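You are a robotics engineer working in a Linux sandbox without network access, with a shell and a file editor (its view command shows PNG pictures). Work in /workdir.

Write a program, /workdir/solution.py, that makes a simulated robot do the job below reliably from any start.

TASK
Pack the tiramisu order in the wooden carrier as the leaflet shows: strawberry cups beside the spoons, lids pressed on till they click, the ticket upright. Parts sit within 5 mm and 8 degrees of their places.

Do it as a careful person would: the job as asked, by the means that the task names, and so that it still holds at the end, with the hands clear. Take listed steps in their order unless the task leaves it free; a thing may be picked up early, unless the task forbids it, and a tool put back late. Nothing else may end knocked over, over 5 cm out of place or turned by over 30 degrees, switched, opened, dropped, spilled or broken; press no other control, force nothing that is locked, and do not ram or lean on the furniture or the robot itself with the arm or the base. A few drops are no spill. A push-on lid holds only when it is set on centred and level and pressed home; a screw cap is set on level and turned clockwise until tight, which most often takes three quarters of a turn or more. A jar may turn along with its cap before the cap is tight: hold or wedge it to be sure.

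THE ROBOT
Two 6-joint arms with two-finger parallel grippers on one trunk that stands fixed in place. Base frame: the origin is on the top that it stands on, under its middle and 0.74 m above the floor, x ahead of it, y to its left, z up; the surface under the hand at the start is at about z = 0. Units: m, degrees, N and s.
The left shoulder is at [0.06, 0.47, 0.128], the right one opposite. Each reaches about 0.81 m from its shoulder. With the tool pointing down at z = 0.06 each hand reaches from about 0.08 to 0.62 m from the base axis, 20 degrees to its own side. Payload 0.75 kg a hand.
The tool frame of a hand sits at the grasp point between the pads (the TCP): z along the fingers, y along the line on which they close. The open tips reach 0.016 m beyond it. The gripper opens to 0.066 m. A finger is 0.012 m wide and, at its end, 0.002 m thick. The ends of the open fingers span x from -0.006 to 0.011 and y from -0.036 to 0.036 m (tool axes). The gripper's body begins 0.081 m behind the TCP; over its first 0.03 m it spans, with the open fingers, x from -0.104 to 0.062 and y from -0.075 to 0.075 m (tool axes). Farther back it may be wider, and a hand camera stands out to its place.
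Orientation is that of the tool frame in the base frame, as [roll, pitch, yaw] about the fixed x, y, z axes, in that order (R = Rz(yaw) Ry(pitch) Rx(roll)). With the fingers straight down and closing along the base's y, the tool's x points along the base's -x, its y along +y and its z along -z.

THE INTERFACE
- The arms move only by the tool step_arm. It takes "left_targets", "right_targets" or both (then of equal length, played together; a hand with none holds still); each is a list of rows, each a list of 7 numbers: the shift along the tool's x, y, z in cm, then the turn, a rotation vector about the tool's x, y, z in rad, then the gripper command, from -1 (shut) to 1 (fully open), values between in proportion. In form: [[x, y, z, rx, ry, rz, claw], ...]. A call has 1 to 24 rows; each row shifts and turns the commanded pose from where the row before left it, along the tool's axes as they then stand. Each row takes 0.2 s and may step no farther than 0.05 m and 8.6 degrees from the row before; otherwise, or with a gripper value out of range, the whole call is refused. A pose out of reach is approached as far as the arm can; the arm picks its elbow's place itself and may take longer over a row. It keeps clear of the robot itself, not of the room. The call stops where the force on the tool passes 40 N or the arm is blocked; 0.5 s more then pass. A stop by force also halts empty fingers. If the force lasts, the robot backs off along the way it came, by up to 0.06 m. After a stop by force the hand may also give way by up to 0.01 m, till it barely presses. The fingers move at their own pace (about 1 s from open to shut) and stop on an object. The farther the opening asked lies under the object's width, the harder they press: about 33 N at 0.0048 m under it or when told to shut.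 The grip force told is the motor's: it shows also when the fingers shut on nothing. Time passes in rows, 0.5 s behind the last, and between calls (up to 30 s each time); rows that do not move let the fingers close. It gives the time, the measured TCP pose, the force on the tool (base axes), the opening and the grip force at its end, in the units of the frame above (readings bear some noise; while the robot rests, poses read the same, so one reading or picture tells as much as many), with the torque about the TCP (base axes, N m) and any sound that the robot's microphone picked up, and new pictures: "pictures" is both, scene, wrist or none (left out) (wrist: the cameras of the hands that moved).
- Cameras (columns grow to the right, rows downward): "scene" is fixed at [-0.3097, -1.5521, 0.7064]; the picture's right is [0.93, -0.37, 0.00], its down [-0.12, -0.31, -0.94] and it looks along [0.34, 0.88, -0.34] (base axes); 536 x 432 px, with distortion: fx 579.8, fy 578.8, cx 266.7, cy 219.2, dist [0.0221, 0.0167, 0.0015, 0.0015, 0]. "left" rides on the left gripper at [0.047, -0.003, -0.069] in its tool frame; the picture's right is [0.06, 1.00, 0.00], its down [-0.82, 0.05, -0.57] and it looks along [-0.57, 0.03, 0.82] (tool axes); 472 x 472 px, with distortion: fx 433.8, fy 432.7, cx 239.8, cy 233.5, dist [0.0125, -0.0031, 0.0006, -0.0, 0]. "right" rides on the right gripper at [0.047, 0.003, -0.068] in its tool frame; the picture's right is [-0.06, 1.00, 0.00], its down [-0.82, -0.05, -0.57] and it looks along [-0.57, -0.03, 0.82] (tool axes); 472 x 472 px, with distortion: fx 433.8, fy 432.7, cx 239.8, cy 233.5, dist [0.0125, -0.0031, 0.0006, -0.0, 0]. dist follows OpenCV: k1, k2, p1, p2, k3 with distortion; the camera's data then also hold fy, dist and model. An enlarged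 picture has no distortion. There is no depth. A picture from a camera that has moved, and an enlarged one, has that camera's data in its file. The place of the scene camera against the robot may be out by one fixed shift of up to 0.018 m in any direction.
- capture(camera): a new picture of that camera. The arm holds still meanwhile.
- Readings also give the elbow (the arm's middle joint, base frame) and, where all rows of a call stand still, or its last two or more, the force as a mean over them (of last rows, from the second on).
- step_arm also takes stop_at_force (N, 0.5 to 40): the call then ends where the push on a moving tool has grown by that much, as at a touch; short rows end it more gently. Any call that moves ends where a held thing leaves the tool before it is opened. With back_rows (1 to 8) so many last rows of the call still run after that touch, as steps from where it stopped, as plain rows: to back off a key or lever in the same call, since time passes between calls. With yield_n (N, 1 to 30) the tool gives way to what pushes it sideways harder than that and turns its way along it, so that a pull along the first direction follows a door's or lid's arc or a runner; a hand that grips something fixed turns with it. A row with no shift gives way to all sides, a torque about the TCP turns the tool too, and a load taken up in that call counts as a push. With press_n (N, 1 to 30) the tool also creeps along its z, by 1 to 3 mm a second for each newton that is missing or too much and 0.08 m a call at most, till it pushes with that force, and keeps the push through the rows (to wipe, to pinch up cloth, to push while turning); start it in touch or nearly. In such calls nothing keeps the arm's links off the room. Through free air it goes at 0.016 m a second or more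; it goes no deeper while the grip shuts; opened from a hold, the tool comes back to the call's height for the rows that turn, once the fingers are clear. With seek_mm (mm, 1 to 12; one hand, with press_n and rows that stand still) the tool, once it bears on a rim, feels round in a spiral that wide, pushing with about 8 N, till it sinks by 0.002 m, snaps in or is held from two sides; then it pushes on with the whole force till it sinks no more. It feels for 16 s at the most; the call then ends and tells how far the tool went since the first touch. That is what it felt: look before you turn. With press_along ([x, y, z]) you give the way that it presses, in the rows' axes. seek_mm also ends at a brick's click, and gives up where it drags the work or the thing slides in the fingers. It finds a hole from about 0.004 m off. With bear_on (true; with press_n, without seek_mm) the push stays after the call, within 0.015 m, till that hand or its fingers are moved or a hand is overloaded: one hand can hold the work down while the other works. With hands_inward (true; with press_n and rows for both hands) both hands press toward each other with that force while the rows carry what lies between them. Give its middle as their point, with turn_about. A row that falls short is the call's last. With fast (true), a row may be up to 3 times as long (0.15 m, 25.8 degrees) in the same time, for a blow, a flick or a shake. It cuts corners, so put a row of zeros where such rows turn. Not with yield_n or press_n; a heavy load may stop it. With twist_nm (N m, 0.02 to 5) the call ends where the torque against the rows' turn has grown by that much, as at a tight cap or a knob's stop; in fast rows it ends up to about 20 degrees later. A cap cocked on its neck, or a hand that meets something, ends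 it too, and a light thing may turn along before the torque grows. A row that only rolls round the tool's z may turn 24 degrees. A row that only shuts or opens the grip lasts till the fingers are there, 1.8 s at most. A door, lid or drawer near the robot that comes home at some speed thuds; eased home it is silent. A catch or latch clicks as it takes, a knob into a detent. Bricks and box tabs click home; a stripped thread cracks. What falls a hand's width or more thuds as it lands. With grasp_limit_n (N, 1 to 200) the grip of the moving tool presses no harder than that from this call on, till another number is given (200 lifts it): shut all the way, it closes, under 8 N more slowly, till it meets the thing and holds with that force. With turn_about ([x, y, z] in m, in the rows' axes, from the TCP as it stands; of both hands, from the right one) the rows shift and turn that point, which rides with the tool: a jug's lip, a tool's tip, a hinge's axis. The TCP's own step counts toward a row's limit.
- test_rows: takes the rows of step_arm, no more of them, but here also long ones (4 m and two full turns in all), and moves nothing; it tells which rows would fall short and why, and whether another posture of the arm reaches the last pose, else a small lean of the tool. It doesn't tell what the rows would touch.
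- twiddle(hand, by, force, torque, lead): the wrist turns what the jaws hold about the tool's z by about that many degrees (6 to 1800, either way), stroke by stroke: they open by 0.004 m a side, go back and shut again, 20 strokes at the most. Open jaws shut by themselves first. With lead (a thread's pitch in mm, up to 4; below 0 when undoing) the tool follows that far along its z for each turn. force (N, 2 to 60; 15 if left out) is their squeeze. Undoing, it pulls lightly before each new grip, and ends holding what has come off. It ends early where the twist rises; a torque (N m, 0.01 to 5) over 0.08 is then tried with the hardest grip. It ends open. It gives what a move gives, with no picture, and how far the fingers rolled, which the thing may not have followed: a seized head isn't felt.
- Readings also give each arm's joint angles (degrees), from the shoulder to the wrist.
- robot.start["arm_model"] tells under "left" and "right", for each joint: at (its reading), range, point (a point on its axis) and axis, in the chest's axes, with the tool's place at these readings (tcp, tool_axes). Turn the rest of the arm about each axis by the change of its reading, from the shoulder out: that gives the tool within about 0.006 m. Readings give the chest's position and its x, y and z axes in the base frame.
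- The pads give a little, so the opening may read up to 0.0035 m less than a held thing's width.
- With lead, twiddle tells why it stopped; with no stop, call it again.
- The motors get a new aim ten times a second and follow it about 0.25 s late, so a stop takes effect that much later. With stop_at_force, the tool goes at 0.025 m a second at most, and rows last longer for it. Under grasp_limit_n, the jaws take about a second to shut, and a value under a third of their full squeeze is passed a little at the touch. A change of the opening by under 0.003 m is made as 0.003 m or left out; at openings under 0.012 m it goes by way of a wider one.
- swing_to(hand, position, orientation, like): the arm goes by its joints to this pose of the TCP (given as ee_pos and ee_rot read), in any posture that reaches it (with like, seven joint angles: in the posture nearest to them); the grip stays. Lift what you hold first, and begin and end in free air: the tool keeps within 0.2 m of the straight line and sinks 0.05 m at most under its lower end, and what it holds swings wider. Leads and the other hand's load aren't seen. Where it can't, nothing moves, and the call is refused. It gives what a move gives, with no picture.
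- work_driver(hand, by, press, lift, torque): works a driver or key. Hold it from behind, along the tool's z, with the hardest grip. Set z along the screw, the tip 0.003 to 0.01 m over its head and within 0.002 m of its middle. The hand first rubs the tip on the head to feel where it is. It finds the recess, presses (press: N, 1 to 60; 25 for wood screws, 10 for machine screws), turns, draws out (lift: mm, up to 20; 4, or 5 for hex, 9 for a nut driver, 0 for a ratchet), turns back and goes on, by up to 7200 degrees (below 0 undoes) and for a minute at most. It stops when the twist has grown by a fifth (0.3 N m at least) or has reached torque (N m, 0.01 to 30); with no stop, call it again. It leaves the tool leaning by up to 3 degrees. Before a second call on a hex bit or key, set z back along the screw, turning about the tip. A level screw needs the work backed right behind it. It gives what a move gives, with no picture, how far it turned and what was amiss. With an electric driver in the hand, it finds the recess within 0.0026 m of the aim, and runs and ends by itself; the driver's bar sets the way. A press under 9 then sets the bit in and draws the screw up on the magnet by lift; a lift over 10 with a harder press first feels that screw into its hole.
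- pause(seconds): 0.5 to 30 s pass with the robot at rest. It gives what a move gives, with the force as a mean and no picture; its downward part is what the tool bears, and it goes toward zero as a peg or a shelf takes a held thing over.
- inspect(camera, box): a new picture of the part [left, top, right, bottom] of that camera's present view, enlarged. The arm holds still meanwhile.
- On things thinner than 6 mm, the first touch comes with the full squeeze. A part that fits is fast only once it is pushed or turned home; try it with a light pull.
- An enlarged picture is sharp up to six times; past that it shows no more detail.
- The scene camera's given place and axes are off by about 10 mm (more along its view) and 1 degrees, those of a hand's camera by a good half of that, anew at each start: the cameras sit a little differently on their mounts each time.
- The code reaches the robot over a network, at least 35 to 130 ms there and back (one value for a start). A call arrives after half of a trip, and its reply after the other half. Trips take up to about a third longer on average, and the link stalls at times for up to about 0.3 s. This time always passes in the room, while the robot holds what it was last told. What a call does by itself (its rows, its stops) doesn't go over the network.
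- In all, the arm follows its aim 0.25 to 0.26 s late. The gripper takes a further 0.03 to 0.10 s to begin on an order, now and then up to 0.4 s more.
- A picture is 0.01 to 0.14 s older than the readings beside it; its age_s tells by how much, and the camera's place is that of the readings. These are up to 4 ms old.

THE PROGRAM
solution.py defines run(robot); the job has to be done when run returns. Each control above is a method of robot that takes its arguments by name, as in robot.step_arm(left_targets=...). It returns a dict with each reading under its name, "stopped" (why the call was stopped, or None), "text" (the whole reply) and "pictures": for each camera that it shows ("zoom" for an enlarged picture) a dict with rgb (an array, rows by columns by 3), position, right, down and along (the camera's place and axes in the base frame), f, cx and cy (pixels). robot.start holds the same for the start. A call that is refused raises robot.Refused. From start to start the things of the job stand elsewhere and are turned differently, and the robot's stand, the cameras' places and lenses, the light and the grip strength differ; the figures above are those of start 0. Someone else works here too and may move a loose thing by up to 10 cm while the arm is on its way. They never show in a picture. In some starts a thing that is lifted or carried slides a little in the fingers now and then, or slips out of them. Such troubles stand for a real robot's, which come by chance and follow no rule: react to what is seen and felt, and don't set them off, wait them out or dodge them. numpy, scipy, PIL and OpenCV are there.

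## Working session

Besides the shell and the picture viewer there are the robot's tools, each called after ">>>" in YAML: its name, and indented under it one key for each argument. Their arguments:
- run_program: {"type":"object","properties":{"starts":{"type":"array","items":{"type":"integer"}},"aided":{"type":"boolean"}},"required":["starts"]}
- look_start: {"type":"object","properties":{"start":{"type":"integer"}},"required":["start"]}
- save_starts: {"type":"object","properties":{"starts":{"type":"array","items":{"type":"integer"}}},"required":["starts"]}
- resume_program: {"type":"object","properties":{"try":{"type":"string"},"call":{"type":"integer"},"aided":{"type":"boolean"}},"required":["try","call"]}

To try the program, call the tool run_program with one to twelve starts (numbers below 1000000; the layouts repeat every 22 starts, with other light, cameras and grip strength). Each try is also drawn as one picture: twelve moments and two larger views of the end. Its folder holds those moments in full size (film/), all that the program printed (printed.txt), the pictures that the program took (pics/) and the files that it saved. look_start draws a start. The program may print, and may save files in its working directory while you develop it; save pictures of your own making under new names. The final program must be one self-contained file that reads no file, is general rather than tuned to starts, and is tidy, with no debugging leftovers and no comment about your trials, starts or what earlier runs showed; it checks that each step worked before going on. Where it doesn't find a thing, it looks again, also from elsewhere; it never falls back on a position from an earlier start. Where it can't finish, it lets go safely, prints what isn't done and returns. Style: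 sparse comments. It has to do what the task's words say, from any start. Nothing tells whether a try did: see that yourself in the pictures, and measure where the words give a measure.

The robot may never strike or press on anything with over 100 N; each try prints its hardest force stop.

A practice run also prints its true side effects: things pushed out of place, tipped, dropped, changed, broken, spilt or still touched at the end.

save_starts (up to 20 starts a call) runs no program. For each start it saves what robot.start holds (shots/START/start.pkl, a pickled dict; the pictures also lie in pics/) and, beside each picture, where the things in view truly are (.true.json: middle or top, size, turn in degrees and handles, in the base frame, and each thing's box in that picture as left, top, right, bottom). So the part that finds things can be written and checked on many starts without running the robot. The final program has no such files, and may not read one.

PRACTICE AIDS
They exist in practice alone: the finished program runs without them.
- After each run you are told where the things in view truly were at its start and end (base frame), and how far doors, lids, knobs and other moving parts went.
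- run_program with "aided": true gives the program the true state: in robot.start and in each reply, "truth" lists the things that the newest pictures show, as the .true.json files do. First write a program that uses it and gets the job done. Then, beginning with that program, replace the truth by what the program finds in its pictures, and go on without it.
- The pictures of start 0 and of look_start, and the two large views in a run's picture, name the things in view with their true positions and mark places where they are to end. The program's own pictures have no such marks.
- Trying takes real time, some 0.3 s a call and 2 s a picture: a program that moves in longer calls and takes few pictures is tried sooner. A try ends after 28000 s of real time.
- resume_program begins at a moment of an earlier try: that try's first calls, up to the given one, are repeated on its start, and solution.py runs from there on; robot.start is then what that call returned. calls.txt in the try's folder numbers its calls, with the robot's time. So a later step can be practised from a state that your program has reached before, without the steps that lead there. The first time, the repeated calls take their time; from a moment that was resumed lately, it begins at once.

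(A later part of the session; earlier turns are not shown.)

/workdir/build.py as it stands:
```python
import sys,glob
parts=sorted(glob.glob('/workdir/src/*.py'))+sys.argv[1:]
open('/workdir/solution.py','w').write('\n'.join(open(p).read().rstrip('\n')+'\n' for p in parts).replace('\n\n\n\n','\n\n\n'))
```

```bash
cd /workdir; cat src/f_survey.py src/b_things.py
```

```text
# ---------------------------------------------------------------- finding things

STILL = spread(2, 2, 0.1, 0.1, 0.1, 1.5)
ROUGH = spread(12, 12, 0.1, 0.1, 0.1, 6)
TABLE = ((0.0, 0.66), (-0.62, 0.68))


def sight(room, view, thing, T, cov, doubt=None):
    """Fits a thing near the pose T. The fit's T is where it is as that arm reckons."""
    arm, back = view.arm, inv(view.camera)
    M = back @ T
    cov = cov + seen_from(arm.mount @ M, arm.doubt if doubt is None else doubt)
    size = np.abs(np.array(thing.kind.solids)).max() / 2
    sigma = np.sqrt(np.diag(cov))
    reach = 2.5 * np.hypot(sigma[:3].max(), size * sigma[3:].max()) * view.f[0] / np.linalg.norm(M[:3, 3])
    screens = [(solids, back @ P) for solids, _, P in room.obstacles(arm, thing, room.leaflet)]
    if arm.load not in (None, thing):
        screens.append((arm.load.kind.solids, inv(arm.mount) @ arm.grip))
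    fit = Fit(view, thing.kind.shape, M, cov, int(np.clip(reach, 5, 70)), screens)
    fit.T = view.camera @ fit.M
    fit.good = fit.support > 0.6 and fit.count >= 20
    return fit


def upright(fit, kind):
    """The pose on the table of a thing that a fit has found."""
    middle = carry(fit.T, UP * kind.height)
    return flat(*middle[:2], 0 if kind.round else yaw_of(fit.T))


def best_views(views, kind, T, count):
    """The views that show the most of a part's outline, from the nearest."""
    def merit(view):
        M = inv(view.camera) @ T
        here = carry(M, np.reshape([list(itertools.product(*solid.T)) for solid in kind.solids], (-1, 3)))
        shown = (view.shows(view.project(here)) & (here[:, 2] > 0.02)).mean()
        return shown ** 2 / np.linalg.norm(M[:3, 3])
    return [view for view in sorted(views, key=merit, reverse=True)[:count] if merit(view) > 0]


def plan_view(views, tint, z, xs, ys):
    """The level z seen from above: how much each spot looks like that material, -0.5 to 0.5."""
    points = np.stack([*np.meshgrid(xs, ys), np.full((len(ys), len(xs)), z)], -1).reshape(-1, 3)
    total, weight = np.zeros(len(points)), np.full(len(points), 1e-6)
    for view in views:
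        camera = view.camera
        here = carry(inv(camera), points)
        uv = view.project(here)
        w = view.shows(uv) * (here[:, 2] > 0.02) * ((camera[2, 3] - z) / np.linalg.norm(here, axis=1)) ** 4
        total += w * (sample(view.map(tint), uv.reshape(len(ys), len(xs), 2)).ravel() - 0.5)
        weight += w
    return (total / weight).reshape(len(ys), len(xs)).astype(np.float32)


def candidates(views, kind, area, count, pitch=4 * MM):
    """Likely poses of a part in an area, the best first, by its footprint."""
    reach = int(np.abs(np.array(kind.solids)[:, :, :2]).max() * 1.45 / pitch) + 5
    xs, ys = (np.arange(low - reach * pitch, high + reach * pitch, pitch) for low, high in area)
    image = plan_view(views, "wood or card" if kind is CARRIER else kind.shape.tint, kind.height, xs, ys)
    steps = np.arange(-reach, reach + 1) * pitch
    grid = np.stack(np.meshgrid(steps, steps, [0.0]), -1)[:, :, 0]
    outline = [solid * [1, 1, 0] + [[0, 0, -1], [0, 0, 1]] for solid in kind.solids]
    yaws = np.arange(-40, 41, 4) if kind is LEAFLET else np.arange(0, 1 if kind.round else 180, 4)
    scores = []
    for yaw in yaws * DEG:
        away = np.min([distance(solid, grid @ about(2, yaw), kind.round) for solid in outline], axis=0)
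        inside, outside = away < -2 * MM, (away > 3 * MM) & (away < 15 * MM)
        template = (inside / inside.sum() - outside / outside.sum()).astype(np.float32)
        scores.append(cv2.matchTemplate(image, template, cv2.TM_CCORR))
    score, which, found = np.max(scores, axis=0), np.argmax(scores, axis=0), []
    while len(found) < count and score.max() > 0.25:
        row, column = np.unravel_index(score.argmax(), score.shape)
        found.append(flat(xs[column + reach], ys[row + reach], yaws[which[row, column]] * DEG))
        cv2.circle(score, (int(column), int(row)), max(10, reach // 2), 0, -1)
    return found


def confirm(room, thing, views, guesses, cov):
    """Takes the guess that the views bear out best as the thing's pose."""
    kind = thing.kind
    views = best_views(views, kind, guesses[0], 3)
    trials = [[sight(room, view, thing, T, cov) for view in views] for T in guesses]
    fits = max(trials, key=lambda fits: sum(fit.count * fit.support for fit in fits))
    for fit in fits:
        if fit.good and np.linalg.eigvalsh(fit.cov[:2, :2])[-1] < (3 * MM) ** 2:
            T = upright(fit, kind)
            twins = [t for t in room.standing(thing) if t.kind.round and kind.round]
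            if all(np.linalg.norm((T - t.T)[:2, 3]) > 0.04 for t in twins):
                room.put(thing, T)
                return True
    return False


def orient_rack(room, views, before):
    """Settles which way round the rack stands: as it did before, or else by the ticket."""
    rack = room.rack
    ways = [rack.T, rack.T @ flat(0, 0, np.pi)]
    if before is not None:
        return room.put(rack, max(ways, key=lambda T: T[:3, 0] @ before[:3, 0]))
    slot = flat(0, RACK_TICKET * MM, 0, TICKET.height)
    xs = np.arange(-0.02, 0.021, 0.004)
    rack.T = max(ways, key=lambda T: plan_view(views, "yellow", slot[2, 3], *((T @ slot)[:2, 3:] + xs)).sum())
    for thing, y in zip(room.all_of(TICKET) + room.all_of(SPOON), (RACK_TICKET,) + RACK_SLOTS):
        room.put(thing, rack.T @ flat(0, y * MM, -np.pi / 2, RACK_FLOOR), rack)


def locate(room, thing, views, anywhere=False):
    """Finds a thing that stands on the table: where it was, or near there, or anywhere."""
    kind, before = thing.kind, thing.T
    if before is not None and confirm(room, thing, views, [before], STILL):
        return True
    area = TABLE if anywhere or before is None else before[:2, 3:] + [-0.13, 0.13]
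    for T in candidates(views, kind, area, 10 if kind.round else 4):
        if confirm(room, thing, views, [T @ flat(0, 0, k * np.pi / 2) for k in range(kind.turns)], ROUGH):
            if kind is RACK:
                orient_rack(room, views, before)
            return True
    return False


def calibrate(arms, fits):
    """Fits both arms' errors to sightings of one part that lies still on the table."""
    count = len(ERROR_SIZES)
    start = np.r_[fits[0].T[:2, 3], yaw_of(fits[0].T)]
    weights = []
    for fit in fits:
        cov = fit.cov + seen_from(fit.view.arm.mount @ fit.M, spread(0.4, 0.4, 0.4, 0.12, 0.12, 0.12))
        weights.append(np.linalg.inv(np.linalg.cholesky(cov)))

    def place(x):
        return flat(*(start + x[2 * count:] * [50 * MM, 50 * MM, 10 * DEG]))

    def misses(x):
        for arm, errors in zip(arms, x[:2 * count].reshape(2, count)):
            arm.errors = errors * ERROR_SIZES
        back = inv(place(x))
        return np.array([weight @ untwist(back @ fit.view.camera @ fit.M) for fit, weight in zip(fits, weights)])

    x = np.concatenate([arm.errors / ERROR_SIZES for arm in arms] + [np.zeros(3)])
    for tolerance in (1e6, 100, 25, 15):
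        miss = misses(x)
        trust = 1 / np.sqrt(1 + (miss ** 2).sum(1, keepdims=True) / tolerance)
        J = np.array([((misses(x + step) - miss) * trust).ravel() * 1e3 for step in np.eye(len(x)) * 1e-3]).T
        x = x - np.linalg.solve(J.T @ J + np.eye(len(x)), J.T @ (miss * trust).ravel() + x)
    misses(x)
    return place(x)


def find_mount(arm, views):
    """Finds the camera's place on the hand from the open fingers, which stay put in its pictures."""
    view = View({**views[0].picture, "rgb": np.mean([view.picture["rgb"] for view in views], axis=0)}, arm)
    view.free[2:-2, 3:-2] = True
    told = arm.mount
    cov = seen_from(inv(told), spread(6, 6, 6, 0.35, 0.35, 0.35))
    fits = [Fit(view, Fingers(view.width), inv(told @ pose(UP * depth * MM)), cov, 70) for depth in (0, -6, 6, -12, 12)]
    best = max(fits, key=lambda fit: fit.support)
    if best.support < 0.5:
        return
    arm.mount = inv(best.M)
    arm.grey = np.median([view.grey for view in views], axis=0)
    arm.table = np.median([view.table for view in views])
    for view in views:
        view.develop()


def scan(room, arm, outlooks=OUTLOOKS):
    room.park(arm.partner)
    views = []
    for place in outlooks:
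        room.travel(arm, outlook(arm, *place))
        views.append(room.look(arm))
    return views


def calibrate_on_carrier(room, views):
    """Calibrates the arms, if both cameras have seen the carrier."""
    carrier = room.carrier
    fits = [fit for fit in (sight(room, view, carrier, carrier.T, STILL) for view in views) if fit.good]
    if {fit.view.arm for fit in fits} != set(room.arms):
        return False
    carrier.T = calibrate(room.arms, fits)
    return True


def understand(room, views, doubt):
    """Finds all that the views show, given how far the arms' reckoning may be off."""
    for arm in room.arms:
        arm.doubt = doubt
    for T in candidates(views, LEAFLET, TABLE, 1):
        room.leaflet.T = T
    for thing in room.all_of(RACK, ICE, HOLDER, STRAWBERRY, COFFEE, LID):
        locate(room, thing, views)
    return room.leaflet.T is not None and room.rack.T is not None


def circle_carrier(room, arm, views):
    """Pictures of the carrier from postures unlike those of the views so far."""
    poses = room.vantages(arm, room.carrier.middle, (0.26, 0.32), room.carrier)
    seen, more = [view.q for view in views if view.arm is arm], []
    for _ in range(min(5, len(poses))):
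        seen.append(arm.angles(poses[np.linalg.norm(arm.angles(poses)[:, None] - seen, axis=2).min(1).argmax()]))
        try:
            room.travel(arm, arm.tool(seen[-1]))
        except Blocked:
            continue
        more.append(room.look(arm))
    room.park(arm)
    return more


def survey(room):
    """Finds the things on the table and calibrates both arms on the carrier."""
    views = []
    for outlooks in OUTLOOKS, OTHER_OUTLOOKS:
        for arm in room.arms:
            views += scan(room, arm, outlooks)
            if arm.grey is None:
                find_mount(arm, [view for view in views if view.arm is arm])
        calibrated = (all(arm.grey is not None for arm in room.arms) and locate(room, room.carrier, views)
                      and calibrate_on_carrier(room, views))
        if calibrated and understand(room, views, spread(3, 3, 3, 0.8, 0.8, 0.8)):
            break
    if not calibrated:
        raise Trouble("the cameras don't find their fingers and the carrier")
    for arm in room.arms[::-1]:
        views += circle_carrier(room, arm, views)
    calibrate_on_carrier(room, views)
    understand(room, views, spread(1.2, 1.2, 1.2, 0.3, 0.3, 0.3))

# ---------------------------------------------------------------- the parts
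# Each part's frame lies under its middle. The carrier's x points to the spoons, its y to the ticket.

class Kind:
    def __init__(self, name, shape, solids, height, turns, round_=False):
        self.name, self.shape, self.solids, self.round = name, shape, solids, round_
        self.height = height * MM  # where its footprint shows best
        self.turns = turns  # how many yaws its footprint allows


def carrier_shape():
    solids = [box(-100, 100, -95, 95, 0, 5), box(100, 120, -80, 80, 0, 40), box(-40, 40, 95, 109, 0, 40)]
    for s in (-1, 1):
        solids += [np.sort(part * [s, s, 1], axis=0) for part in (
            box(94, 100, -95, 95, 0, 40), box(-100, 100, 89, 95, 0, 40), box(86.2, 94, -89, 89, 5, 31),
            box(-60, 60, 19.5, 22.5, 5, 13), box(77, 80, -14, 14, 5, 13))]
    slots = [box(108, 112.3, y - 9.8, y + 9.8, 0, 40) for y in SPOON_SLOTS]
    return Blocks("wood", solids, slots + [box(-31.5, 31.5, 100.3, 103.7, 0, 40)])


def spoon_profile():
    end = [(8.5 * np.sin(a), 8.5 - 8.5 * np.cos(a)) for a in np.linspace(0, np.pi / 2, 9)]
    half = end + [(8.5 - 2.75 * np.exp(-((z - 47) / 18) ** 2), z) for z in range(11, 47, 4)]
    return half + [(width, 94 - z) for width, z in half[::-1]]


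def cup(name, tint):
    return Kind(name, Dessert(tint), [box(-25.5, 25.5, -25.5, 25.5, 0, 60)], 56, 1, True)


FLOOR, LEDGE, LID_SEAT, SPOON_FLOOR, TICKET_FLOOR = np.array([5, 31, 53, 8, 20]) * MM
SPOON_SLOTS = (-60, -20, 20, 60)
RACK_SLOTS = (-5.5, 34.5, 74.5, 114.5)
RACK_TICKET, RACK_FLOOR = -85.5, 6 * MM
HOLES = tuple(itertools.product((42, -42), (48, -48)))
CARRIER = Kind("carrier", carrier_shape(), carrier_shape().solids, 25, 4)
ICE = Kind("ice pack", Hull("blue", rounded((150, 36, 24), 5)), [box(-75, 75, -18, 18, 0, 24)], 14, 1)
CARD = [box(-92.4, 92.4, -87.4, 87.4, 0, 3), box(-45, 45, -2, 2, 3, 58)]
HOLDER = Kind("pot holder", Blocks("card", CARD, holes=[np.array([x, y, 24.5, 3]) * MM for x, y in HOLES]), CARD, 2, 2)
STRAWBERRY, COFFEE = cup("strawberry cup", "red"), cup("coffee cup", "cocoa")
LID = Kind("lid", Hull("white", turned([(27.8, 0), (28.1, 2), (28.1, 9), (25.8, 14), (23, 16.3)])),
           [box(-28, 28, -28, 28, 0, 16.5)], 9, 1, True)
SPOON = Kind("spoon", Plate("wood", spoon_profile(), 2), [box(-1, 1, -8.5, 8.5, 0, 94)], 47, 1)
TICKET = Kind("ticket", Hull("yellow", rounded((60, 1.5, 85), 0)), [box(-30, 30, -1, 1, 0, 85)], 55, 1)
RACK = Kind("rack", Blocks("card", [box(-16, 16, -135, 135, 0, 30)]), [box(-16, 16, -135, 135, 0, 30)], 20, 1)
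LEAFLET = Kind("leaflet", Hull("white", np.zeros((1, 3))),
               [box(max(0, z * 0.55 - 8), 200, -212, 212, 0, z + 20) for z in range(0, 270, 20)], 0, 1)
ORDER = [ICE, HOLDER] + [STRAWBERRY] * 2 + [COFFEE] * 2 + [LID] * 4 + [SPOON] * 4 + [TICKET]
```

```bash
cd /workdir; cat src/b_shapes.py src/c_vision.py
```

```text
# ---------------------------------------------------------------- shapes

RIM, SLOT, CREASE = 0, 1, 2
FINE = 3
TIP = 16.0 * MM


def box(x0, x1, y0, y1, z0, z1):
    return np.array([[x0, y0, z0], [x1, y1, z1]]) * MM


def crosses(solid, eye, points, margin=0.0, beyond=False):
    """Which sight lines from the eye to the points pass through a box."""
    ray = points - eye
    ray = np.where(np.abs(ray) < 1e-9, 1e-9, ray)
    t = (np.array([solid[0] - margin, solid[1] + margin])[:, None] - eye) / ray
    enter, leave = t.min(0).max(1), t.max(0).min(1)
    return (enter < leave) & (leave > 0) & (beyond | (enter < 1))


def hides(solids, eye, points, margin):
    return np.any([crosses(solid, eye, points, margin) for solid in solids], axis=0)


def circle(radius, z, count, centre=(0, 0)):
    angle = np.arange(count) * 2 * np.pi / count
    radial = np.c_[np.cos(angle), np.sin(angle), np.zeros(count)]
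    return np.r_[centre, z] + radius * radial, radial, np.cross(UP, radial)


class Blocks:
    """A thing made of boxes, with slots and round holes in their tops."""

    def __init__(self, tint, solids, slots=(), holes=(), pitch=4 * MM):
        self.tint, self.solids, self.rows = tint, solids, []
        for solid in solids:
            for axis, side in itertools.product(range(3), (0, 1)):
                if axis == 2 or solid[1, 2] - solid[0, 2] > 4 * MM:  # the walls of a sheet blur with its top
                    self.add_face(solid, axis, side, pitch, CREASE, 1)
        for slot in slots:
            self.add_face(slot, 2, 1, pitch / 2, SLOT, -1)
        for x, y, radius, z in holes:
            points, radial, along = circle(radius, z, 56, (x, y))
            self.add(points, along, -radial, UP, RIM)
        self.points, self.along, self.out, self.face, self.kind = map(np.concatenate, zip(*self.rows))

    def add(self, points, along, out, face, kind):
        vectors = [np.broadcast_to(v, points.shape) for v in (along, out, face)]
        self.rows.append((points, *vectors, np.full(len(points), kind)))

    def add_face(self, solid, axis, side, pitch, kind, sense):
        axes = np.eye(3)
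        face = axes[axis] * (2 * side - 1)
        for across, end in itertools.product(set(range(3)) - {axis}, (0, 1)):
            run = 3 - axis - across
            length = solid[1, run] - solid[0, run]
            count = max(1, int(length / pitch))
            points = np.zeros((count, 3))
            points[:, axis], points[:, across] = solid[side, axis], solid[end, across]
            points[:, run] = solid[0, run] + (np.arange(count) + 0.5) / count * length
            out = axes[across] * (2 * end - 1) * sense
            if kind != SLOT:
                points = points[~self.holds(points + (out - face) * 0.3 * MM)
                                & ~self.holds(points + (face - out) * 0.3 * MM)]
            self.add(points, axes[run], out, face, kind)

    def holds(self, points):
        return np.any([((points > s[0]) & (points < s[1])).all(1) for s in self.solids], axis=0)

    def edges(self, eye):
        sight = unit(eye - self.points)
        brink = (sight * self.out).sum(1) < 0.02
        keep = ((sight * self.face).sum(1) > 0.02) & ~hides(self.solids, eye, self.points, -0.2 * MM)
        outside = self.points + (self.out + self.face) * MM
        backed = np.any([crosses(s, eye, outside, beyond=True) for s in self.solids], axis=0)
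        kind = np.where((self.kind == CREASE) & brink & ~backed, RIM, self.kind)
        keep &= np.where(kind == CREASE, self.face[:, 2] > 0.5, brink | (kind == SLOT))
        return self.points[keep], self.along[keep], self.out[keep], kind[keep]


class Hull:
    """A convex thing, known by its outline."""

    def __init__(self, tint, corners):
        self.tint, self.corners, self.middle = tint, corners, corners.mean(0)

    def edges(self, eye):
        ahead = unit(self.middle - eye)
        across = unit(np.cross(ahead, [0.6, 0.7, 0.1]))
        rays = self.corners - eye
        image = rays @ np.c_[across, np.cross(ahead, across)] / np.maximum(rays @ ahead, 1e-3)[:, None]
        ring = cv2.convexHull(image.astype(np.float32), returnPoints=False).ravel()
        ring = np.r_[ring, ring[0]]
        length = np.r_[0, np.cumsum(np.linalg.norm(np.diff(image[ring], axis=0), axis=1))]
        at = np.interp((np.arange(96) + 0.5) / 96 * length[-1], length, np.arange(len(ring)))
        first, second = self.corners[ring[at.astype(int)]], self.corners[ring[at.astype(int) + 1]]
        points, along = first + (second - first) * (at % 1)[:, None], unit(second - first)
        out = unit(np.cross(along, points - eye))
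        out *= np.sign((out * (points - self.middle)).sum(1))[:, None]
        return points, along, out, np.full(len(points), RIM)


class Dessert:
    """What shows of a dessert in its clear cup: its top through the mouth, and two layers of cream."""

    TOP, MOUTH = (24, 54.7), (24.65, 61)
    CREAM = (((21.45, 15.2), (22.3, 27.1)), ((23.1, 39), (23.8, 49)))

    def __init__(self, tint):
        self.tint = tint

    def edges(self, eye):
        rows = []
        for (radius, z), (other_radius, other_z) in np.array([(self.TOP, self.MOUTH), (self.MOUTH, self.TOP)]) * MM:
            points, radial, along = circle(radius, z, 72)
            through = eye + (points - eye) * (other_z - eye[2]) / (z - eye[2])
            keep = np.hypot(*through[:, :2].T) < other_radius
            rows.append((points[keep], along[keep], radial[keep], np.full(keep.sum(), RIM)))
        for layer in np.array(self.CREAM) * MM:
            low, high = (circle(*ring, 40)[0] for ring in layer)
            _, radial, along = circle(1, 0, 40)
            slope = unit(high - low)
            facing = (unit(eye - low) * np.cross(along, slope)).sum(1)
            keep = facing > max(0.3, 1.5 * np.linalg.norm(eye - low[0]))
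            for points, way in (low, -1), (high, 1):
                rows.append((points[keep], along[keep], way * slope[keep], np.full(keep.sum(), SLOT)))
            for i in np.flatnonzero(facing * np.roll(facing, 1) < 0) if keep.any() else ():
                share = facing[i] / (facing[i] - facing[i - 1])
                a, b = (ring[i] + (ring[i - 1] - ring[i]) * share for ring in (low, high))
                rows.append((np.linspace(a, b, 7)[1:-1], [slope[i]] * 5, [radial[i]] * 5, [SLOT] * 5))
        return map(np.concatenate, zip(*rows))


def turned(profile):
    """Points on a body of revolution, from (radius, height) in mm."""
    return np.vstack([circle(radius * MM, z * MM, 48)[0] for radius, z in profile])


def rounded(size, radius):
    """Points on a box with round edges that stands on the origin."""
    ball = unit(np.array([p for p in itertools.product(range(-3, 4), repeat=3) if max(map(abs, p)) == 3], float))
    inner = np.array(size) / 2 - radius
    corners = [ball[(ball * s >= 0).all(1)] * radius + inner * s for s in itertools.product((-1, 1), repeat=3)]
    return (np.vstack(corners) + UP * size[2] / 2) * MM


class Plate:
    """A flat thing, thin along x, from its half width at some heights in mm."""

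    def __init__(self, tint, profile, thickness):
        self.tint = tint
        half, z = np.array(profile).T * MM
        ring = np.c_[np.zeros(2 * len(z)), np.r_[half, -half[::-1]], np.r_[z, z[::-1]]]
        length = np.r_[0, np.cumsum(np.linalg.norm(np.diff(ring, axis=0), axis=1))]
        ring = np.array([np.interp(np.linspace(0, length[-1], 120), length, c) for c in ring.T]).T
        middle, along = (ring[1:] + ring[:-1]) / 2, unit(np.diff(ring, axis=0))
        self.face = np.repeat([[1.0, 0, 0], [-1.0, 0, 0]], len(middle), axis=0)
        self.points = np.tile(middle, (2, 1)) + self.face * thickness * MM / 2
        self.along = np.tile(along, (2, 1))
        self.side = np.cross(self.along, [1, 0, 0])

    def edges(self, eye):
        sight = eye - self.points
        face, side = (sight * self.face).sum(1) > 0, (sight * self.side).sum(1) > 0
        keep = face != side
        return (self.points[keep], self.along[keep], (self.face + self.side)[keep], np.full(keep.sum(), RIM))


def finger(width, side):
    """Corners of a finger as its camera sees it, in the tool's frame: seven of its blade, four of its slide."""
    corners = np.array([[7.6, 1.5, 0], [7.6, 0, 0], [-2.4, 0, 0], [15.3, 19.7, -40], [-22.2, 5.5, -55], [19, 25, -55],
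                        [19, 5.5, -55], [20.3, 5, -55], [20.3, 40, -55], [-22, 5.5, -55], [-22, 40, -55]]) * MM
    return (corners + [0, width / 2, TIP]) * [1, side, 1]


class Fingers:
    tint = "dark"

    def __init__(self, width):
        rows = []
        for side in (-1, 1):
            c = finger(width, side)
            for a, b, count, out in ((0, 3, 30, (1, side, 1)), (0, 1, 1, (1, 0, 1)),
                                     (1, 2, 8, (0, -side, 1)), (2, 4, 30, (-1, -side, 0))):
                share = (np.arange(count)[:, None] + 0.7) / (count + 0.4)
                points = c[a] + (c[b] - c[a]) * share
                rows.append((points, np.tile(unit(c[b] - c[a]), (count, 1)), np.tile(out, (count, 1))))
        self.points, self.along, self.out = map(np.concatenate, zip(*rows))

    def edges(self, eye):
        return self.points, self.along, self.out, np.full(len(self.points), RIM)

# ---------------------------------------------------------------- pictures

# hue (degrees) and least saturation in the plane of log(R/G), log(G/B)
TINTS = {"wood": (10, 30, 0.24), "card": (29, 50, 0.3), "yellow": (-8, 15, 0.65), "blue": (-150, -85, 0.4),
         "red": (70, 115, 0.7), "cocoa": (44, 62, 0.33), "wood or card": (10, 50, 0.24)}


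def ramp(x, at, width):
    return np.clip((x - at) / width + 0.5, 0, 1)


class View:
    """One picture of a hand camera, with the arm's readings at that moment."""

    def __init__(self, picture, arm):
        self.picture, self.arm, self.q, self.width = picture, arm, arm.q.copy(), arm.width
        self.rgb = cv2.GaussianBlur(picture["rgb"].astype(np.float32), (0, 0), 0.7)
        self.size = np.array(self.rgb.shape[1::-1])
        self.f = np.array([picture["f"], picture.get("fy", picture["f"])])
        self.c = np.array([picture["cx"], picture["cy"]])
        self.dist = np.array(picture.get("dist", np.zeros(5)), float)
        self.develop()

    def develop(self):
        self.maps = {}
        self.cover(self.arm.mount)
        logs = np.log(cv2.GaussianBlur(self.rgb, (0, 0), 0.8) + 3)
        chroma = logs[..., :2] - logs[..., 1:]
        self.level = logs.mean(2)
        self.grey = self.arm.grey
        if self.grey is None:
            self.grey = np.zeros(2)
            for radius in (0.25, 0.12, 0.06):
                dull = self.free & (np.abs(chroma - self.grey).max(2) < radius) & (self.level > 3.6)
                if dull.mean() > 0.05:
                    self.grey = np.median(chroma[dull], axis=0)
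        a, b = np.moveaxis(chroma - self.grey, 2, 0)
        self.hue, self.saturation, self.warmth = np.arctan2(a, b) / DEG, np.hypot(a, b), a + b
        self.table = min(np.percentile(self.level[self.free], 35), self.arm.table + 0.15)

    @property
    def camera(self):
        return self.arm.tool(self.q) @ self.arm.mount

    def cover(self, mount):
        """Marks the pixels that no finger hides."""
        hidden = np.zeros(self.rgb.shape[:2], np.uint8)
        for side in (-1, 1):
            corners = self.project(carry(inv(mount), finger(self.width, side)), lens=False)
            for part in np.split(corners.round().astype(np.int32), [7]):
                cv2.fillConvexPoly(hidden, cv2.convexHull(part), 1)
        self.free = cv2.dilate(hidden, np.ones((9, 9), np.uint8)) == 0
        self.free[:2] = self.free[-2:] = self.free[:, :3] = self.free[:, -2:] = False

    def project(self, points, lens=True):
        xy = points[:, :2] / np.maximum(points[:, 2:], 0.005)
        if lens:
            k1, k2, p1, p2 = self.dist[:4]
            x, y = np.clip(xy, -1, 1).T
            r2 = x * x + y * y
            bend = k1 * r2 + k2 * r2 * r2
            xy = xy + np.c_[x * bend + 2 * p1 * x * y + p2 * (r2 + 2 * x * x),
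                            y * bend + 2 * p2 * x * y + p1 * (r2 + 2 * y * y)]
        return xy * self.f + self.c

    def shows(self, uv):
        inside = ((uv >= 0) & (uv <= self.size - 1)).all(1)
        u, v = np.clip(uv, 0, self.size - 1).round().astype(int).T
        return inside & self.free[v, u]

    def map(self, tint):
        """How much each pixel looks like that material, 0 to 1."""
        if tint not in self.maps:
            if tint == "white":
                bright = self.level + 2.5 * np.clip(self.warmth, 0, 0.2)  # what lies in shade looks warmer
                m = ramp(bright, self.table + 0.36, 0.4) * ramp(-self.saturation, -0.23, 0.1)
            elif tint == "dark":
                low, high = np.percentile(self.level, (10, 50))
                m = ramp(-self.level, -(low + high) / 2, high - low)
            else:
                low, high, least = TINTS[tint]
                m = (ramp(self.hue, low, 4) * ramp(-self.hue, -high, 4)
                     * ramp(self.saturation, least, least * 0.8))
            self.maps[tint] = m.astype(np.float32)
        return self.maps[tint]


def sample(image, uv):
    uv = uv.astype(np.float32)
    return cv2.remap(image, uv[..., 0], uv[..., 1], cv2.INTER_LINEAR, borderMode=cv2.BORDER_REPLICATE)


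def profiles(image, uv, normal, steps):
    along = np.c_[-normal[:, 1], normal[:, 0]]
    line = uv[:, None] + steps[None, :, None] * normal[:, None]
    return sum(sample(image, line + k * along[:, None]) for k in (-1.5, 0, 1.5)) / 3


def peak(score, steps):
    rows = np.arange(len(score))
    best = score.argmax(1)
    at = np.clip(best, 1, score.shape[1] - 2)
    left, top, right = score[rows, at - 1], score[rows, at], score[rows, at + 1]
    nudge = np.clip(0.5 * (left - right) / np.minimum(left - 2 * top + right, -1e-6), -1, 1)
    return steps[at] + nudge * (steps[1] - steps[0]), np.where(best == at, top, 0)


def find_edges(view, tint, uv, normal, kind, reach):
    """Offset of the edge along each normal, and how far to trust it."""
    offset, weight = np.zeros(len(uv)), np.zeros(len(uv))
    if reach > FINE:
        steps = np.arange(-reach - 4, reach + 4.5)
        near = 1 - 0.3 * (steps[4:-4] / reach) ** 2
        for which, image, gain in ((RIM, view.map(tint), 1.0), (SLOT, view.level, 1.5)):
            rows = kind == which
            if rows.any():
                line = profiles(image, uv[rows], normal[rows], steps)
                fall = sum(line[:, 4 - k:-4 - k] - line[:, 4 + k:len(steps) - 4 + k] for k in (1, 2, 3, 4))
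                offset[rows], strength = peak(fall * gain / 4 * near, steps[4:-4])
                weight[rows] = ramp(strength, 0.4, 0.4)
    else:
        steps = np.arange(-reach - 1.5, reach + 1.6, 0.5)
        line = profiles(view.rgb, uv, normal, steps)
        change = line[:, :-4] - line[:, 4:]
        grey = change.mean(2)
        score = np.sqrt(grey ** 2 + 2 * ((change - grey[..., None]) ** 2).mean(2))
        score = np.where((kind == SLOT)[:, None], grey, score)
        offset, strength = peak(score, steps[2:-2])
        weight = ramp(strength, 8, 10) * np.where(kind == CREASE, 0.3, 1)
    return offset, weight * view.shows(uv + normal * offset[:, None])


class Fit:
    """A shape's pose in the camera's frame, from its edges and a guess with covariance."""

    def __init__(self, view, shape, guess, cov, reach=12, behind=()):
        self.view, self.shape, self.reach, self.behind = view, shape, reach, behind
        self.guess, self.prior, self.M = guess, np.linalg.inv(cov), guess
        self.info, self.support, self.edged, self.count = np.zeros((6, 6)), 0.0, 0.0, 0
        if reach > 12:
            self.slide(reach)
        for step in (24, 18, 12, 12, 8, 5, 5, FINE, 2, 2):
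            if step <= max(reach, FINE):
                points, uv, normal, kind = self.outline()
                if len(points) < 8:
                    return
                offset, weight = find_edges(view, shape.tint, uv, normal, kind, step)
                self.solve(points, uv + normal * offset[:, None], normal, weight, max(0.7, step / 3))
        sure = kind != CREASE
        miss = np.abs(((view.project(carry(self.M, points)) - uv) * normal).sum(1) - offset)
        good = (weight > 0.25) & (miss < 1.3) & sure
        inner = sample(view.map(shape.tint), np.array([uv - 3 * normal, uv - 8 * normal])).max(0)
        self.count = int((good & ((inner > 0.3) | (kind != RIM))).sum())
        self.support, self.edged = np.array([self.count, good.sum()]) / max(sure.sum(), 8)

    def outline(self):
        eye = inv(self.M)[:3, 3]
        points, along, out, kind = self.shape.edges(eye)
        here = carry(self.M, points)
        uv = self.view.project(here)
        tangent = unit(self.view.project(carry(self.M, points + along * 1e-4)) - uv)
        normal = np.c_[-tangent[:, 1], tangent[:, 0]]
        outward = self.view.project(carry(self.M, points + out * 1e-4)) - uv
        normal *= np.where((normal * outward).sum(1) < 0, -1, 1)[:, None]
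        keep = (here[:, 2] > 0.02) & self.view.shows(uv)
        for solids, M in self.behind:
            back = inv(M)
            keep &= ~hides(solids, back[:3, 3], carry(back, here), 0.0)
        return points[keep], uv[keep], normal[keep], kind[keep]

    def slide(self, reach):
        """Shifts the whole outline to where the colours suit it best."""
        points, uv, normal, kind = self.outline()
        rim = kind == RIM
        if rim.sum() < 8:
            return
        points, uv, normal = points[rim], uv[rim], normal[rim]
        image = np.where(self.view.free, self.view.map(self.shape.tint), np.nan)
        grid = np.arange(-reach, reach + 1, 3.0)
        shifts = np.stack(np.meshgrid(grid, grid), -1).reshape(-1, 1, 2)
        score = sum(np.nan_to_num(sample(image, uv + shifts - k * normal)
                                  - sample(image, uv + shifts + k * normal)).mean(1) for k in (3, 8))
        best = shifts[np.argmax(score - 0.15 * (shifts[:, 0] ** 2).sum(1) / reach ** 2), 0]
        self.solve(points, uv + best, normal, np.full(len(uv), 0.3), 30)

    def solve(self, points, target, normal, weight, scale):
        for _ in range(4):
            here = carry(self.M, points)
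            miss = ((self.view.project(here) - target) * normal).sum(1)
            slope = normal * self.view.f / here[:, 2:]
            slope = np.c_[slope, -(slope * here[:, :2]).sum(1) / here[:, 2]] @ self.M[:3, :3]
            J = np.c_[slope, np.cross(points, slope)]
            # neighbouring samples share their errors
            w = weight / (1 + (miss / scale) ** 2) ** 2 / (4 * min(scale, 2) ** 2)
            self.info = J.T @ (J * w[:, None])
            pull = J.T @ (w * miss) + self.prior @ untwist(inv(self.guess) @ self.M)
            self.M = self.M @ twist(-np.linalg.solve(self.info + self.prior, pull))

    @property
    def cov(self):
        return np.linalg.inv(self.info + self.prior)
```

```bash
cd /workdir; cat tmp/logger.py; cat tmp/o.sh; cat tmp/resume.py; ls runs/021_start2; W=250 bash tmp/o.sh 021_start2 | tail -30
```

```text
import pickle as _pk, sys as _sys, traceback as _tb, time as _time
_U=np.repeat([1000,1/DEG],3)
class _S: states={}; log=[]; fits=[]; t=0; truth={}; n=0
class _Log:
    def __init__(s, robot):
        s._r=robot; s.start=robot.start; s.Refused=robot.Refused; _S.log=[('start',{},s._slim(robot.start))]
    def _slim(s,r):
        r=dict(r); r['pictures']={k:{**p,'rgb':cv2.imencode('.png',np.ascontiguousarray(p['rgb']))[1]} for k,p in r.get('pictures',{}).items()}; return r
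    def __getattr__(s,name):
        def call(**k):
            r=getattr(s._r,name)(**k); _S.log.append((name,k,s._slim(r))); _S.t=r.get('t',_S.t)
            odd={a:b for a,b in r.items() if b is not None and not isinstance(b,np.ndarray) and a not in ('t','text','pictures','truth','stopped','stops so far') and not a.startswith('stopped') and not a.startswith(('left_','right_','chest','left joints','right joints'))}
            if r.get('stopped') or (odd and name!='capture'): _p('!!',name,r.get('stopped'),odd)
            return r
        return call
def _p(*a): print('%4d %5.0f'%(len(_S.log)-1,_S.t),*a)
_vi=View.__init__
def _view(s,picture,arm): s.i=len(_S.log)-1; _vi(s,picture,arm)
View.__init__=_view
_sight=sight
def sight(room,view,thing,T,cov,doubt=None):
    f=_sight(room,view,thing,T,cov,doubt); a=view.arm
    _S.fits.append(dict(i=view.i,hand=a.hand,q=view.q,width=view.width,mount=a.mount,errors=a.errors,grey=a.grey,table=a.table,kind=thing.kind.name,guess=f.guess,prior=f.prior,reach=f.reach,behind=f.behind,M=f.M,support=f.support,count=f.count,good=f.good))
    if _S.n:
        tr=_S.log[view.i][2].get('truth'); e=''
        if tr:
            tr=tr['things'] if isinstance(tr,dict) else tr; c=carry(f.T,np.mean([np.min(thing.kind.solids,(0,1)),np.max(thing.kind.solids,(0,1))],0)*([0,0,1] if thing.kind is not CARRIER else 1))
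            t=min([t for t in tr if thing.kind.name.split()[-1 if thing.kind.name[0]=='p' else 0] in t['name']],key=lambda t:np.linalg.norm(t['centre']-c),default=None)
            if t: e='tru %s y%.0f t%s'%((c-t['centre'])*1e3,wrap(yaw_of(f.T)-t['yaw']*DEG)/DEG,t['tilt'])
        _p('   fit#%d'%(len(_S.fits)-1),a.hand[0],thing.kind.name[:6],'OK' if f.good else 'BAD','%.2f/%.2f'%(f.support,f.edged),f.count,untwist(inv(T)@f.T)*_U,e)
    return f
_desc=Arm.descend; _corr=Arm.correct
def _de(s,goal,point,gate,within):
    tr=[]; ps=[s.push(point)]
    def co(s,e,p): r=_corr(s,e,p); tr.append(s.error(goal,point)*_U); ps.append(s.push(point)); return r
    Arm.correct=co; tr.append(s.error(goal,point)*_U)
    try: r=_desc(s,goal,point,gate,within)
    finally: Arm.correct=_corr
    _p('   descend gate %.0f:'%(gate*1e3),' '.join('%.1f/%.1f'%(-e[2],np.hypot(*e[:2]))+('!%.0f'%(p-np.median(ps)) if abs(p-np.median(ps))>2.5 else '') for e,p in zip(tr,ps)),tr[-1][3:]); return r
Arm.descend=_de
_fing=Arm.fingers
def _fi(s,w,**k):
    r=_fing(s,w,**k)
    if w==0: _p('   shut %.1f F %s'%(s.width*1e3,r[s.hand+'_finger_force']))
    return r
Arm.fingers=_fi
_prs=Arm.press
def _pr(s,point):
    n=len(_S.log); T=s.tool(); _prs(s,point); _p('   press',*[np.array(r[2][s.hand+'_wrist_force']).round().astype(int) for r in _S.log[n:]],s.error(T,point)*_U)
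Arm.press=_pr
def _wrap(name):
    f=globals()[name]
    def g(*a,**k):
        if name not in ('track','lower','place'): _p(name,*[x.hand if isinstance(x,Arm) else x.kind.name if isinstance(x,Thing) else x.name if isinstance(x,Kind) else '' for x in a],*(['tilt %.0f w%.0f'%(-np.arcsin(a[4][2,0])/DEG,a[3].width*1e3)] if name=='pick' else []))
        if name=='pack': _S.states[len(_S.log)-1]=_state(a[0])
        try: r=f(*a,**k)
        except Trouble as e: _p(name,'TROUBLE',e); raise
        if name=='survey': _S.n=1; _S.room=a[0]; _p('carrier',a[0].carrier.T[:2,3],yaw_of(a[0].carrier.T)/DEG,[t.kind.name for t in a[0].things if t.T is None])
        if name=='check' and not a[1].seen_home: _p('UNSEEN')
        if isinstance(r,(bool,np.bool_)): _p(' ',name,'->',r)
        return r
    globals()[name]=g
for _n in ('survey','pack','pick','place','lower','check','search','put_back','recover','press_on','track'):
    if _n in globals(): _wrap(_n)
def _state(R):
    ix=lambda t: None if t is None else R.things.index(t)
    return _pk.dumps(dict(arms=[{k:v for k,v in vars(a).items() if k not in ('robot','partner','load','hold')} for a in R.arms],things=[{**{k:v for k,v in vars(t).items() if k not in ('kind','base')},'base':ix(t.base)} for t in R.things]))
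_run=run
def run(robot):
    np.set_printoptions(suppress=True,precision=1,linewidth=200,floatmode='fixed')
    r=_Log(robot); out=_sys.stdout; _sys.stdout=open('out.txt','w',buffering=1); t0=_time.time()
    import builtins
    def pr(*a): builtins.print(*a); builtins.print(*a,file=out)
    globals()['print']=lambda *a,**k: builtins.print(*a,**k) if k or _sys._getframe(1).f_code.co_name=='_p' else pr(*a)
    try: _run(r)
    except BaseException:
        print(_tb.format_exc(),flush=True); print(_tb.format_exc()[-300:],file=out)
    finally:
        _p('end, real %.0f s'%(_time.time()-t0)); _sys.stdout=out; _pk.dump(_S.log,open('log.pkl','wb')); _pk.dump(_S.fits,open('fits.pkl','wb')); _pk.dump(_S.states,open('states.pkl','wb'))
#!/bin/bash
# o.sh run from-call to-call
awk -v a=${2:-0} -v b=${3:-99999} '($1 !~ /^[0-9]+$/ && on) || ($1 ~ /^[0-9]+$/ && (on = ($1>=a && $1<=b)))' $(ls -d /workdir/runs/$1 | tail -1)/out.txt | sed 's/  */ /g; s/\[ /[/g; s/-0\.0\b/0/g; s/ 0\.0\b/ 0/g' | cut -c1-${W:-260} | grep -v "^ *[0-9]* [0-9]* \(plan\|lower\|release\|place\) [a-z ]*$"
# usage: resume.py RUN CALL [extra.py]; builds a solution that goes on from the state saved at that call
import sys,pickle,glob,base64,subprocess
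d=sorted(glob.glob('/workdir/runs/'+sys.argv[1]))[-1]; S=pickle.load(open(d+'/states.pkl','rb')); print(d,list(S))
st=pickle.load(open(d+'/log.pkl','rb'))[0][2]
open('/workdir/tmp/state.py','w').write(f'''
import pickle as _pk, base64 as _b
_ST=_pk.loads(_b.b64decode({base64.b64encode(S[int(sys.argv[2])])!r})); _S0=_pk.loads(_b.b64decode({base64.b64encode(pickle.dumps({k:v for k,v in st.items() if k not in ('truth','pictures')}|{'pictures':{k:{a:b for a,b in p.items() if a!='rgb'} for k,p in st['pictures'].items()}}))!r}))
_ri=Room.__init__
def _init(R,robot):
    robot.start=dict(_S0); _ri(R,robot); _S.log[0]=('start',{{}},{{**_S0,'pictures':{{k:{{**p,'rgb':cv2.imencode('.png',np.zeros((4,4,3),np.uint8))[1]}} for k,p in _S0['pictures'].items()}}}})
    for a,s in zip(R.arms,_ST['arms']): vars(a).update(s)
    for t,s in zip(R.things,_ST['things']): vars(t).update(s); t.base=None if s['base'] is None else R.things[s['base']]
Room.__init__=_init
def survey(room): pass
_pack=pack
def pack(room,kind,seat):
    if not any(t.base is room.carrier and np.linalg.norm((t.seat-seat)[:3,3])<.01 for t in room.all_of(kind)): _pack(room,kind,seat)
''')
subprocess.run(['python3','/workdir/build.py','/workdir/tmp/state.py',*sys.argv[3:],'/workdir/tmp/logger.py'])
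calls.txt
film
film.png
fits.pkl
log.pkl
out.txt
pics
printed.txt
solution.py
states.pkl
 562 844 !! step_arm None {'right hand out of reach, approached as far as the arm can': "row 11 (row 11: the arm would meet the robot's body; short by 0.019 m and 0 degrees)"}
 563 845 !! step_arm None {'right hand out of reach, approached as far as the arm can': "row 3 (row 3: the arm would meet the robot's body; short by 0.004 m and 0 degrees)"}
 563 845 pick TROUBLE the right arm is held up
 563 845 recover 
 563 845 search carrier
 566 853 fit#327 l carrie OK 1.00/1.00 199 [-0.1 0 0.4 0.1 0.1 0.1] tru [0.1 0.4 0.4] y-0 t0
 566 853 search -> True
 566 853 search lid
 569 859 fit#328 r lid OK 1.00/1.00 96 [-0.1 0 0 0 0 0] tru [-0.2 1.5 0.2] y-55 t0
 569 859 search -> True
 569 859 pick right lid tilt 24 w56
 570 864 !! step_arm None {'right hand out of reach, approached as far as the arm can': "row 19 (row 19: the arm would meet the robot's body; short by 0.021 m and 0 degrees)"}
 571 866 !! step_arm None {'right hand out of reach, approached as far as the arm can': "row 2 (row 2: the arm would meet the robot's body; short by 0.016 m and 0 degrees)"}
 572 869 !! step_arm None {'right hand out of reach, approached as far as the arm can': "row 11 (row 11: the arm would meet the robot's body; short by 0.018 m and 0 degrees)"}
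 572 869 pick TROUBLE the right arm is held up
 572 869 recover 
 572 869 search carrier
 575 877 fit#329 l carrie OK 1.00/1.00 198 [0.0 -0.1 0.8 0.1 0.1 0] tru [-0.1 0.3 0.8] y-0 t0
 575 877 search -> True
 575 877 search lid
 578 883 fit#330 r lid OK 0.99/0.99 95 [0 0.3 0.2 0 0 0] tru [-0.2 1.8 0.5] y-55 t0
 578 883 search -> True
 578 883 pick right lid tilt 24 w56
 579 888 !! step_arm None {'right hand out of reach, approached as far as the arm can': "row 19 (row 19: the arm would meet the robot's body; short by 0.02 m and 0 degrees)"}
 580 890 !! step_arm None {'right hand out of reach, approached as far as the arm can': "row 4 (row 4: the arm would meet the robot's body; short by 0.02 m and 0 degrees)"}
 581 891 !! step_arm None {'right hand out of reach, approached as far as the arm can': "row 4 (row 4: the arm would meet the robot's body; short by 0.02 m and 0 degrees)"}
 581 891 pick TROUBLE the right arm is held up
 581 891 pack TROUBLE the right arm is held up
Stopped, as the right arm is held up. Not packed: lid, spoon, spoon, spoon, spoon, ticket.
 582 896 end, real 861 s
```

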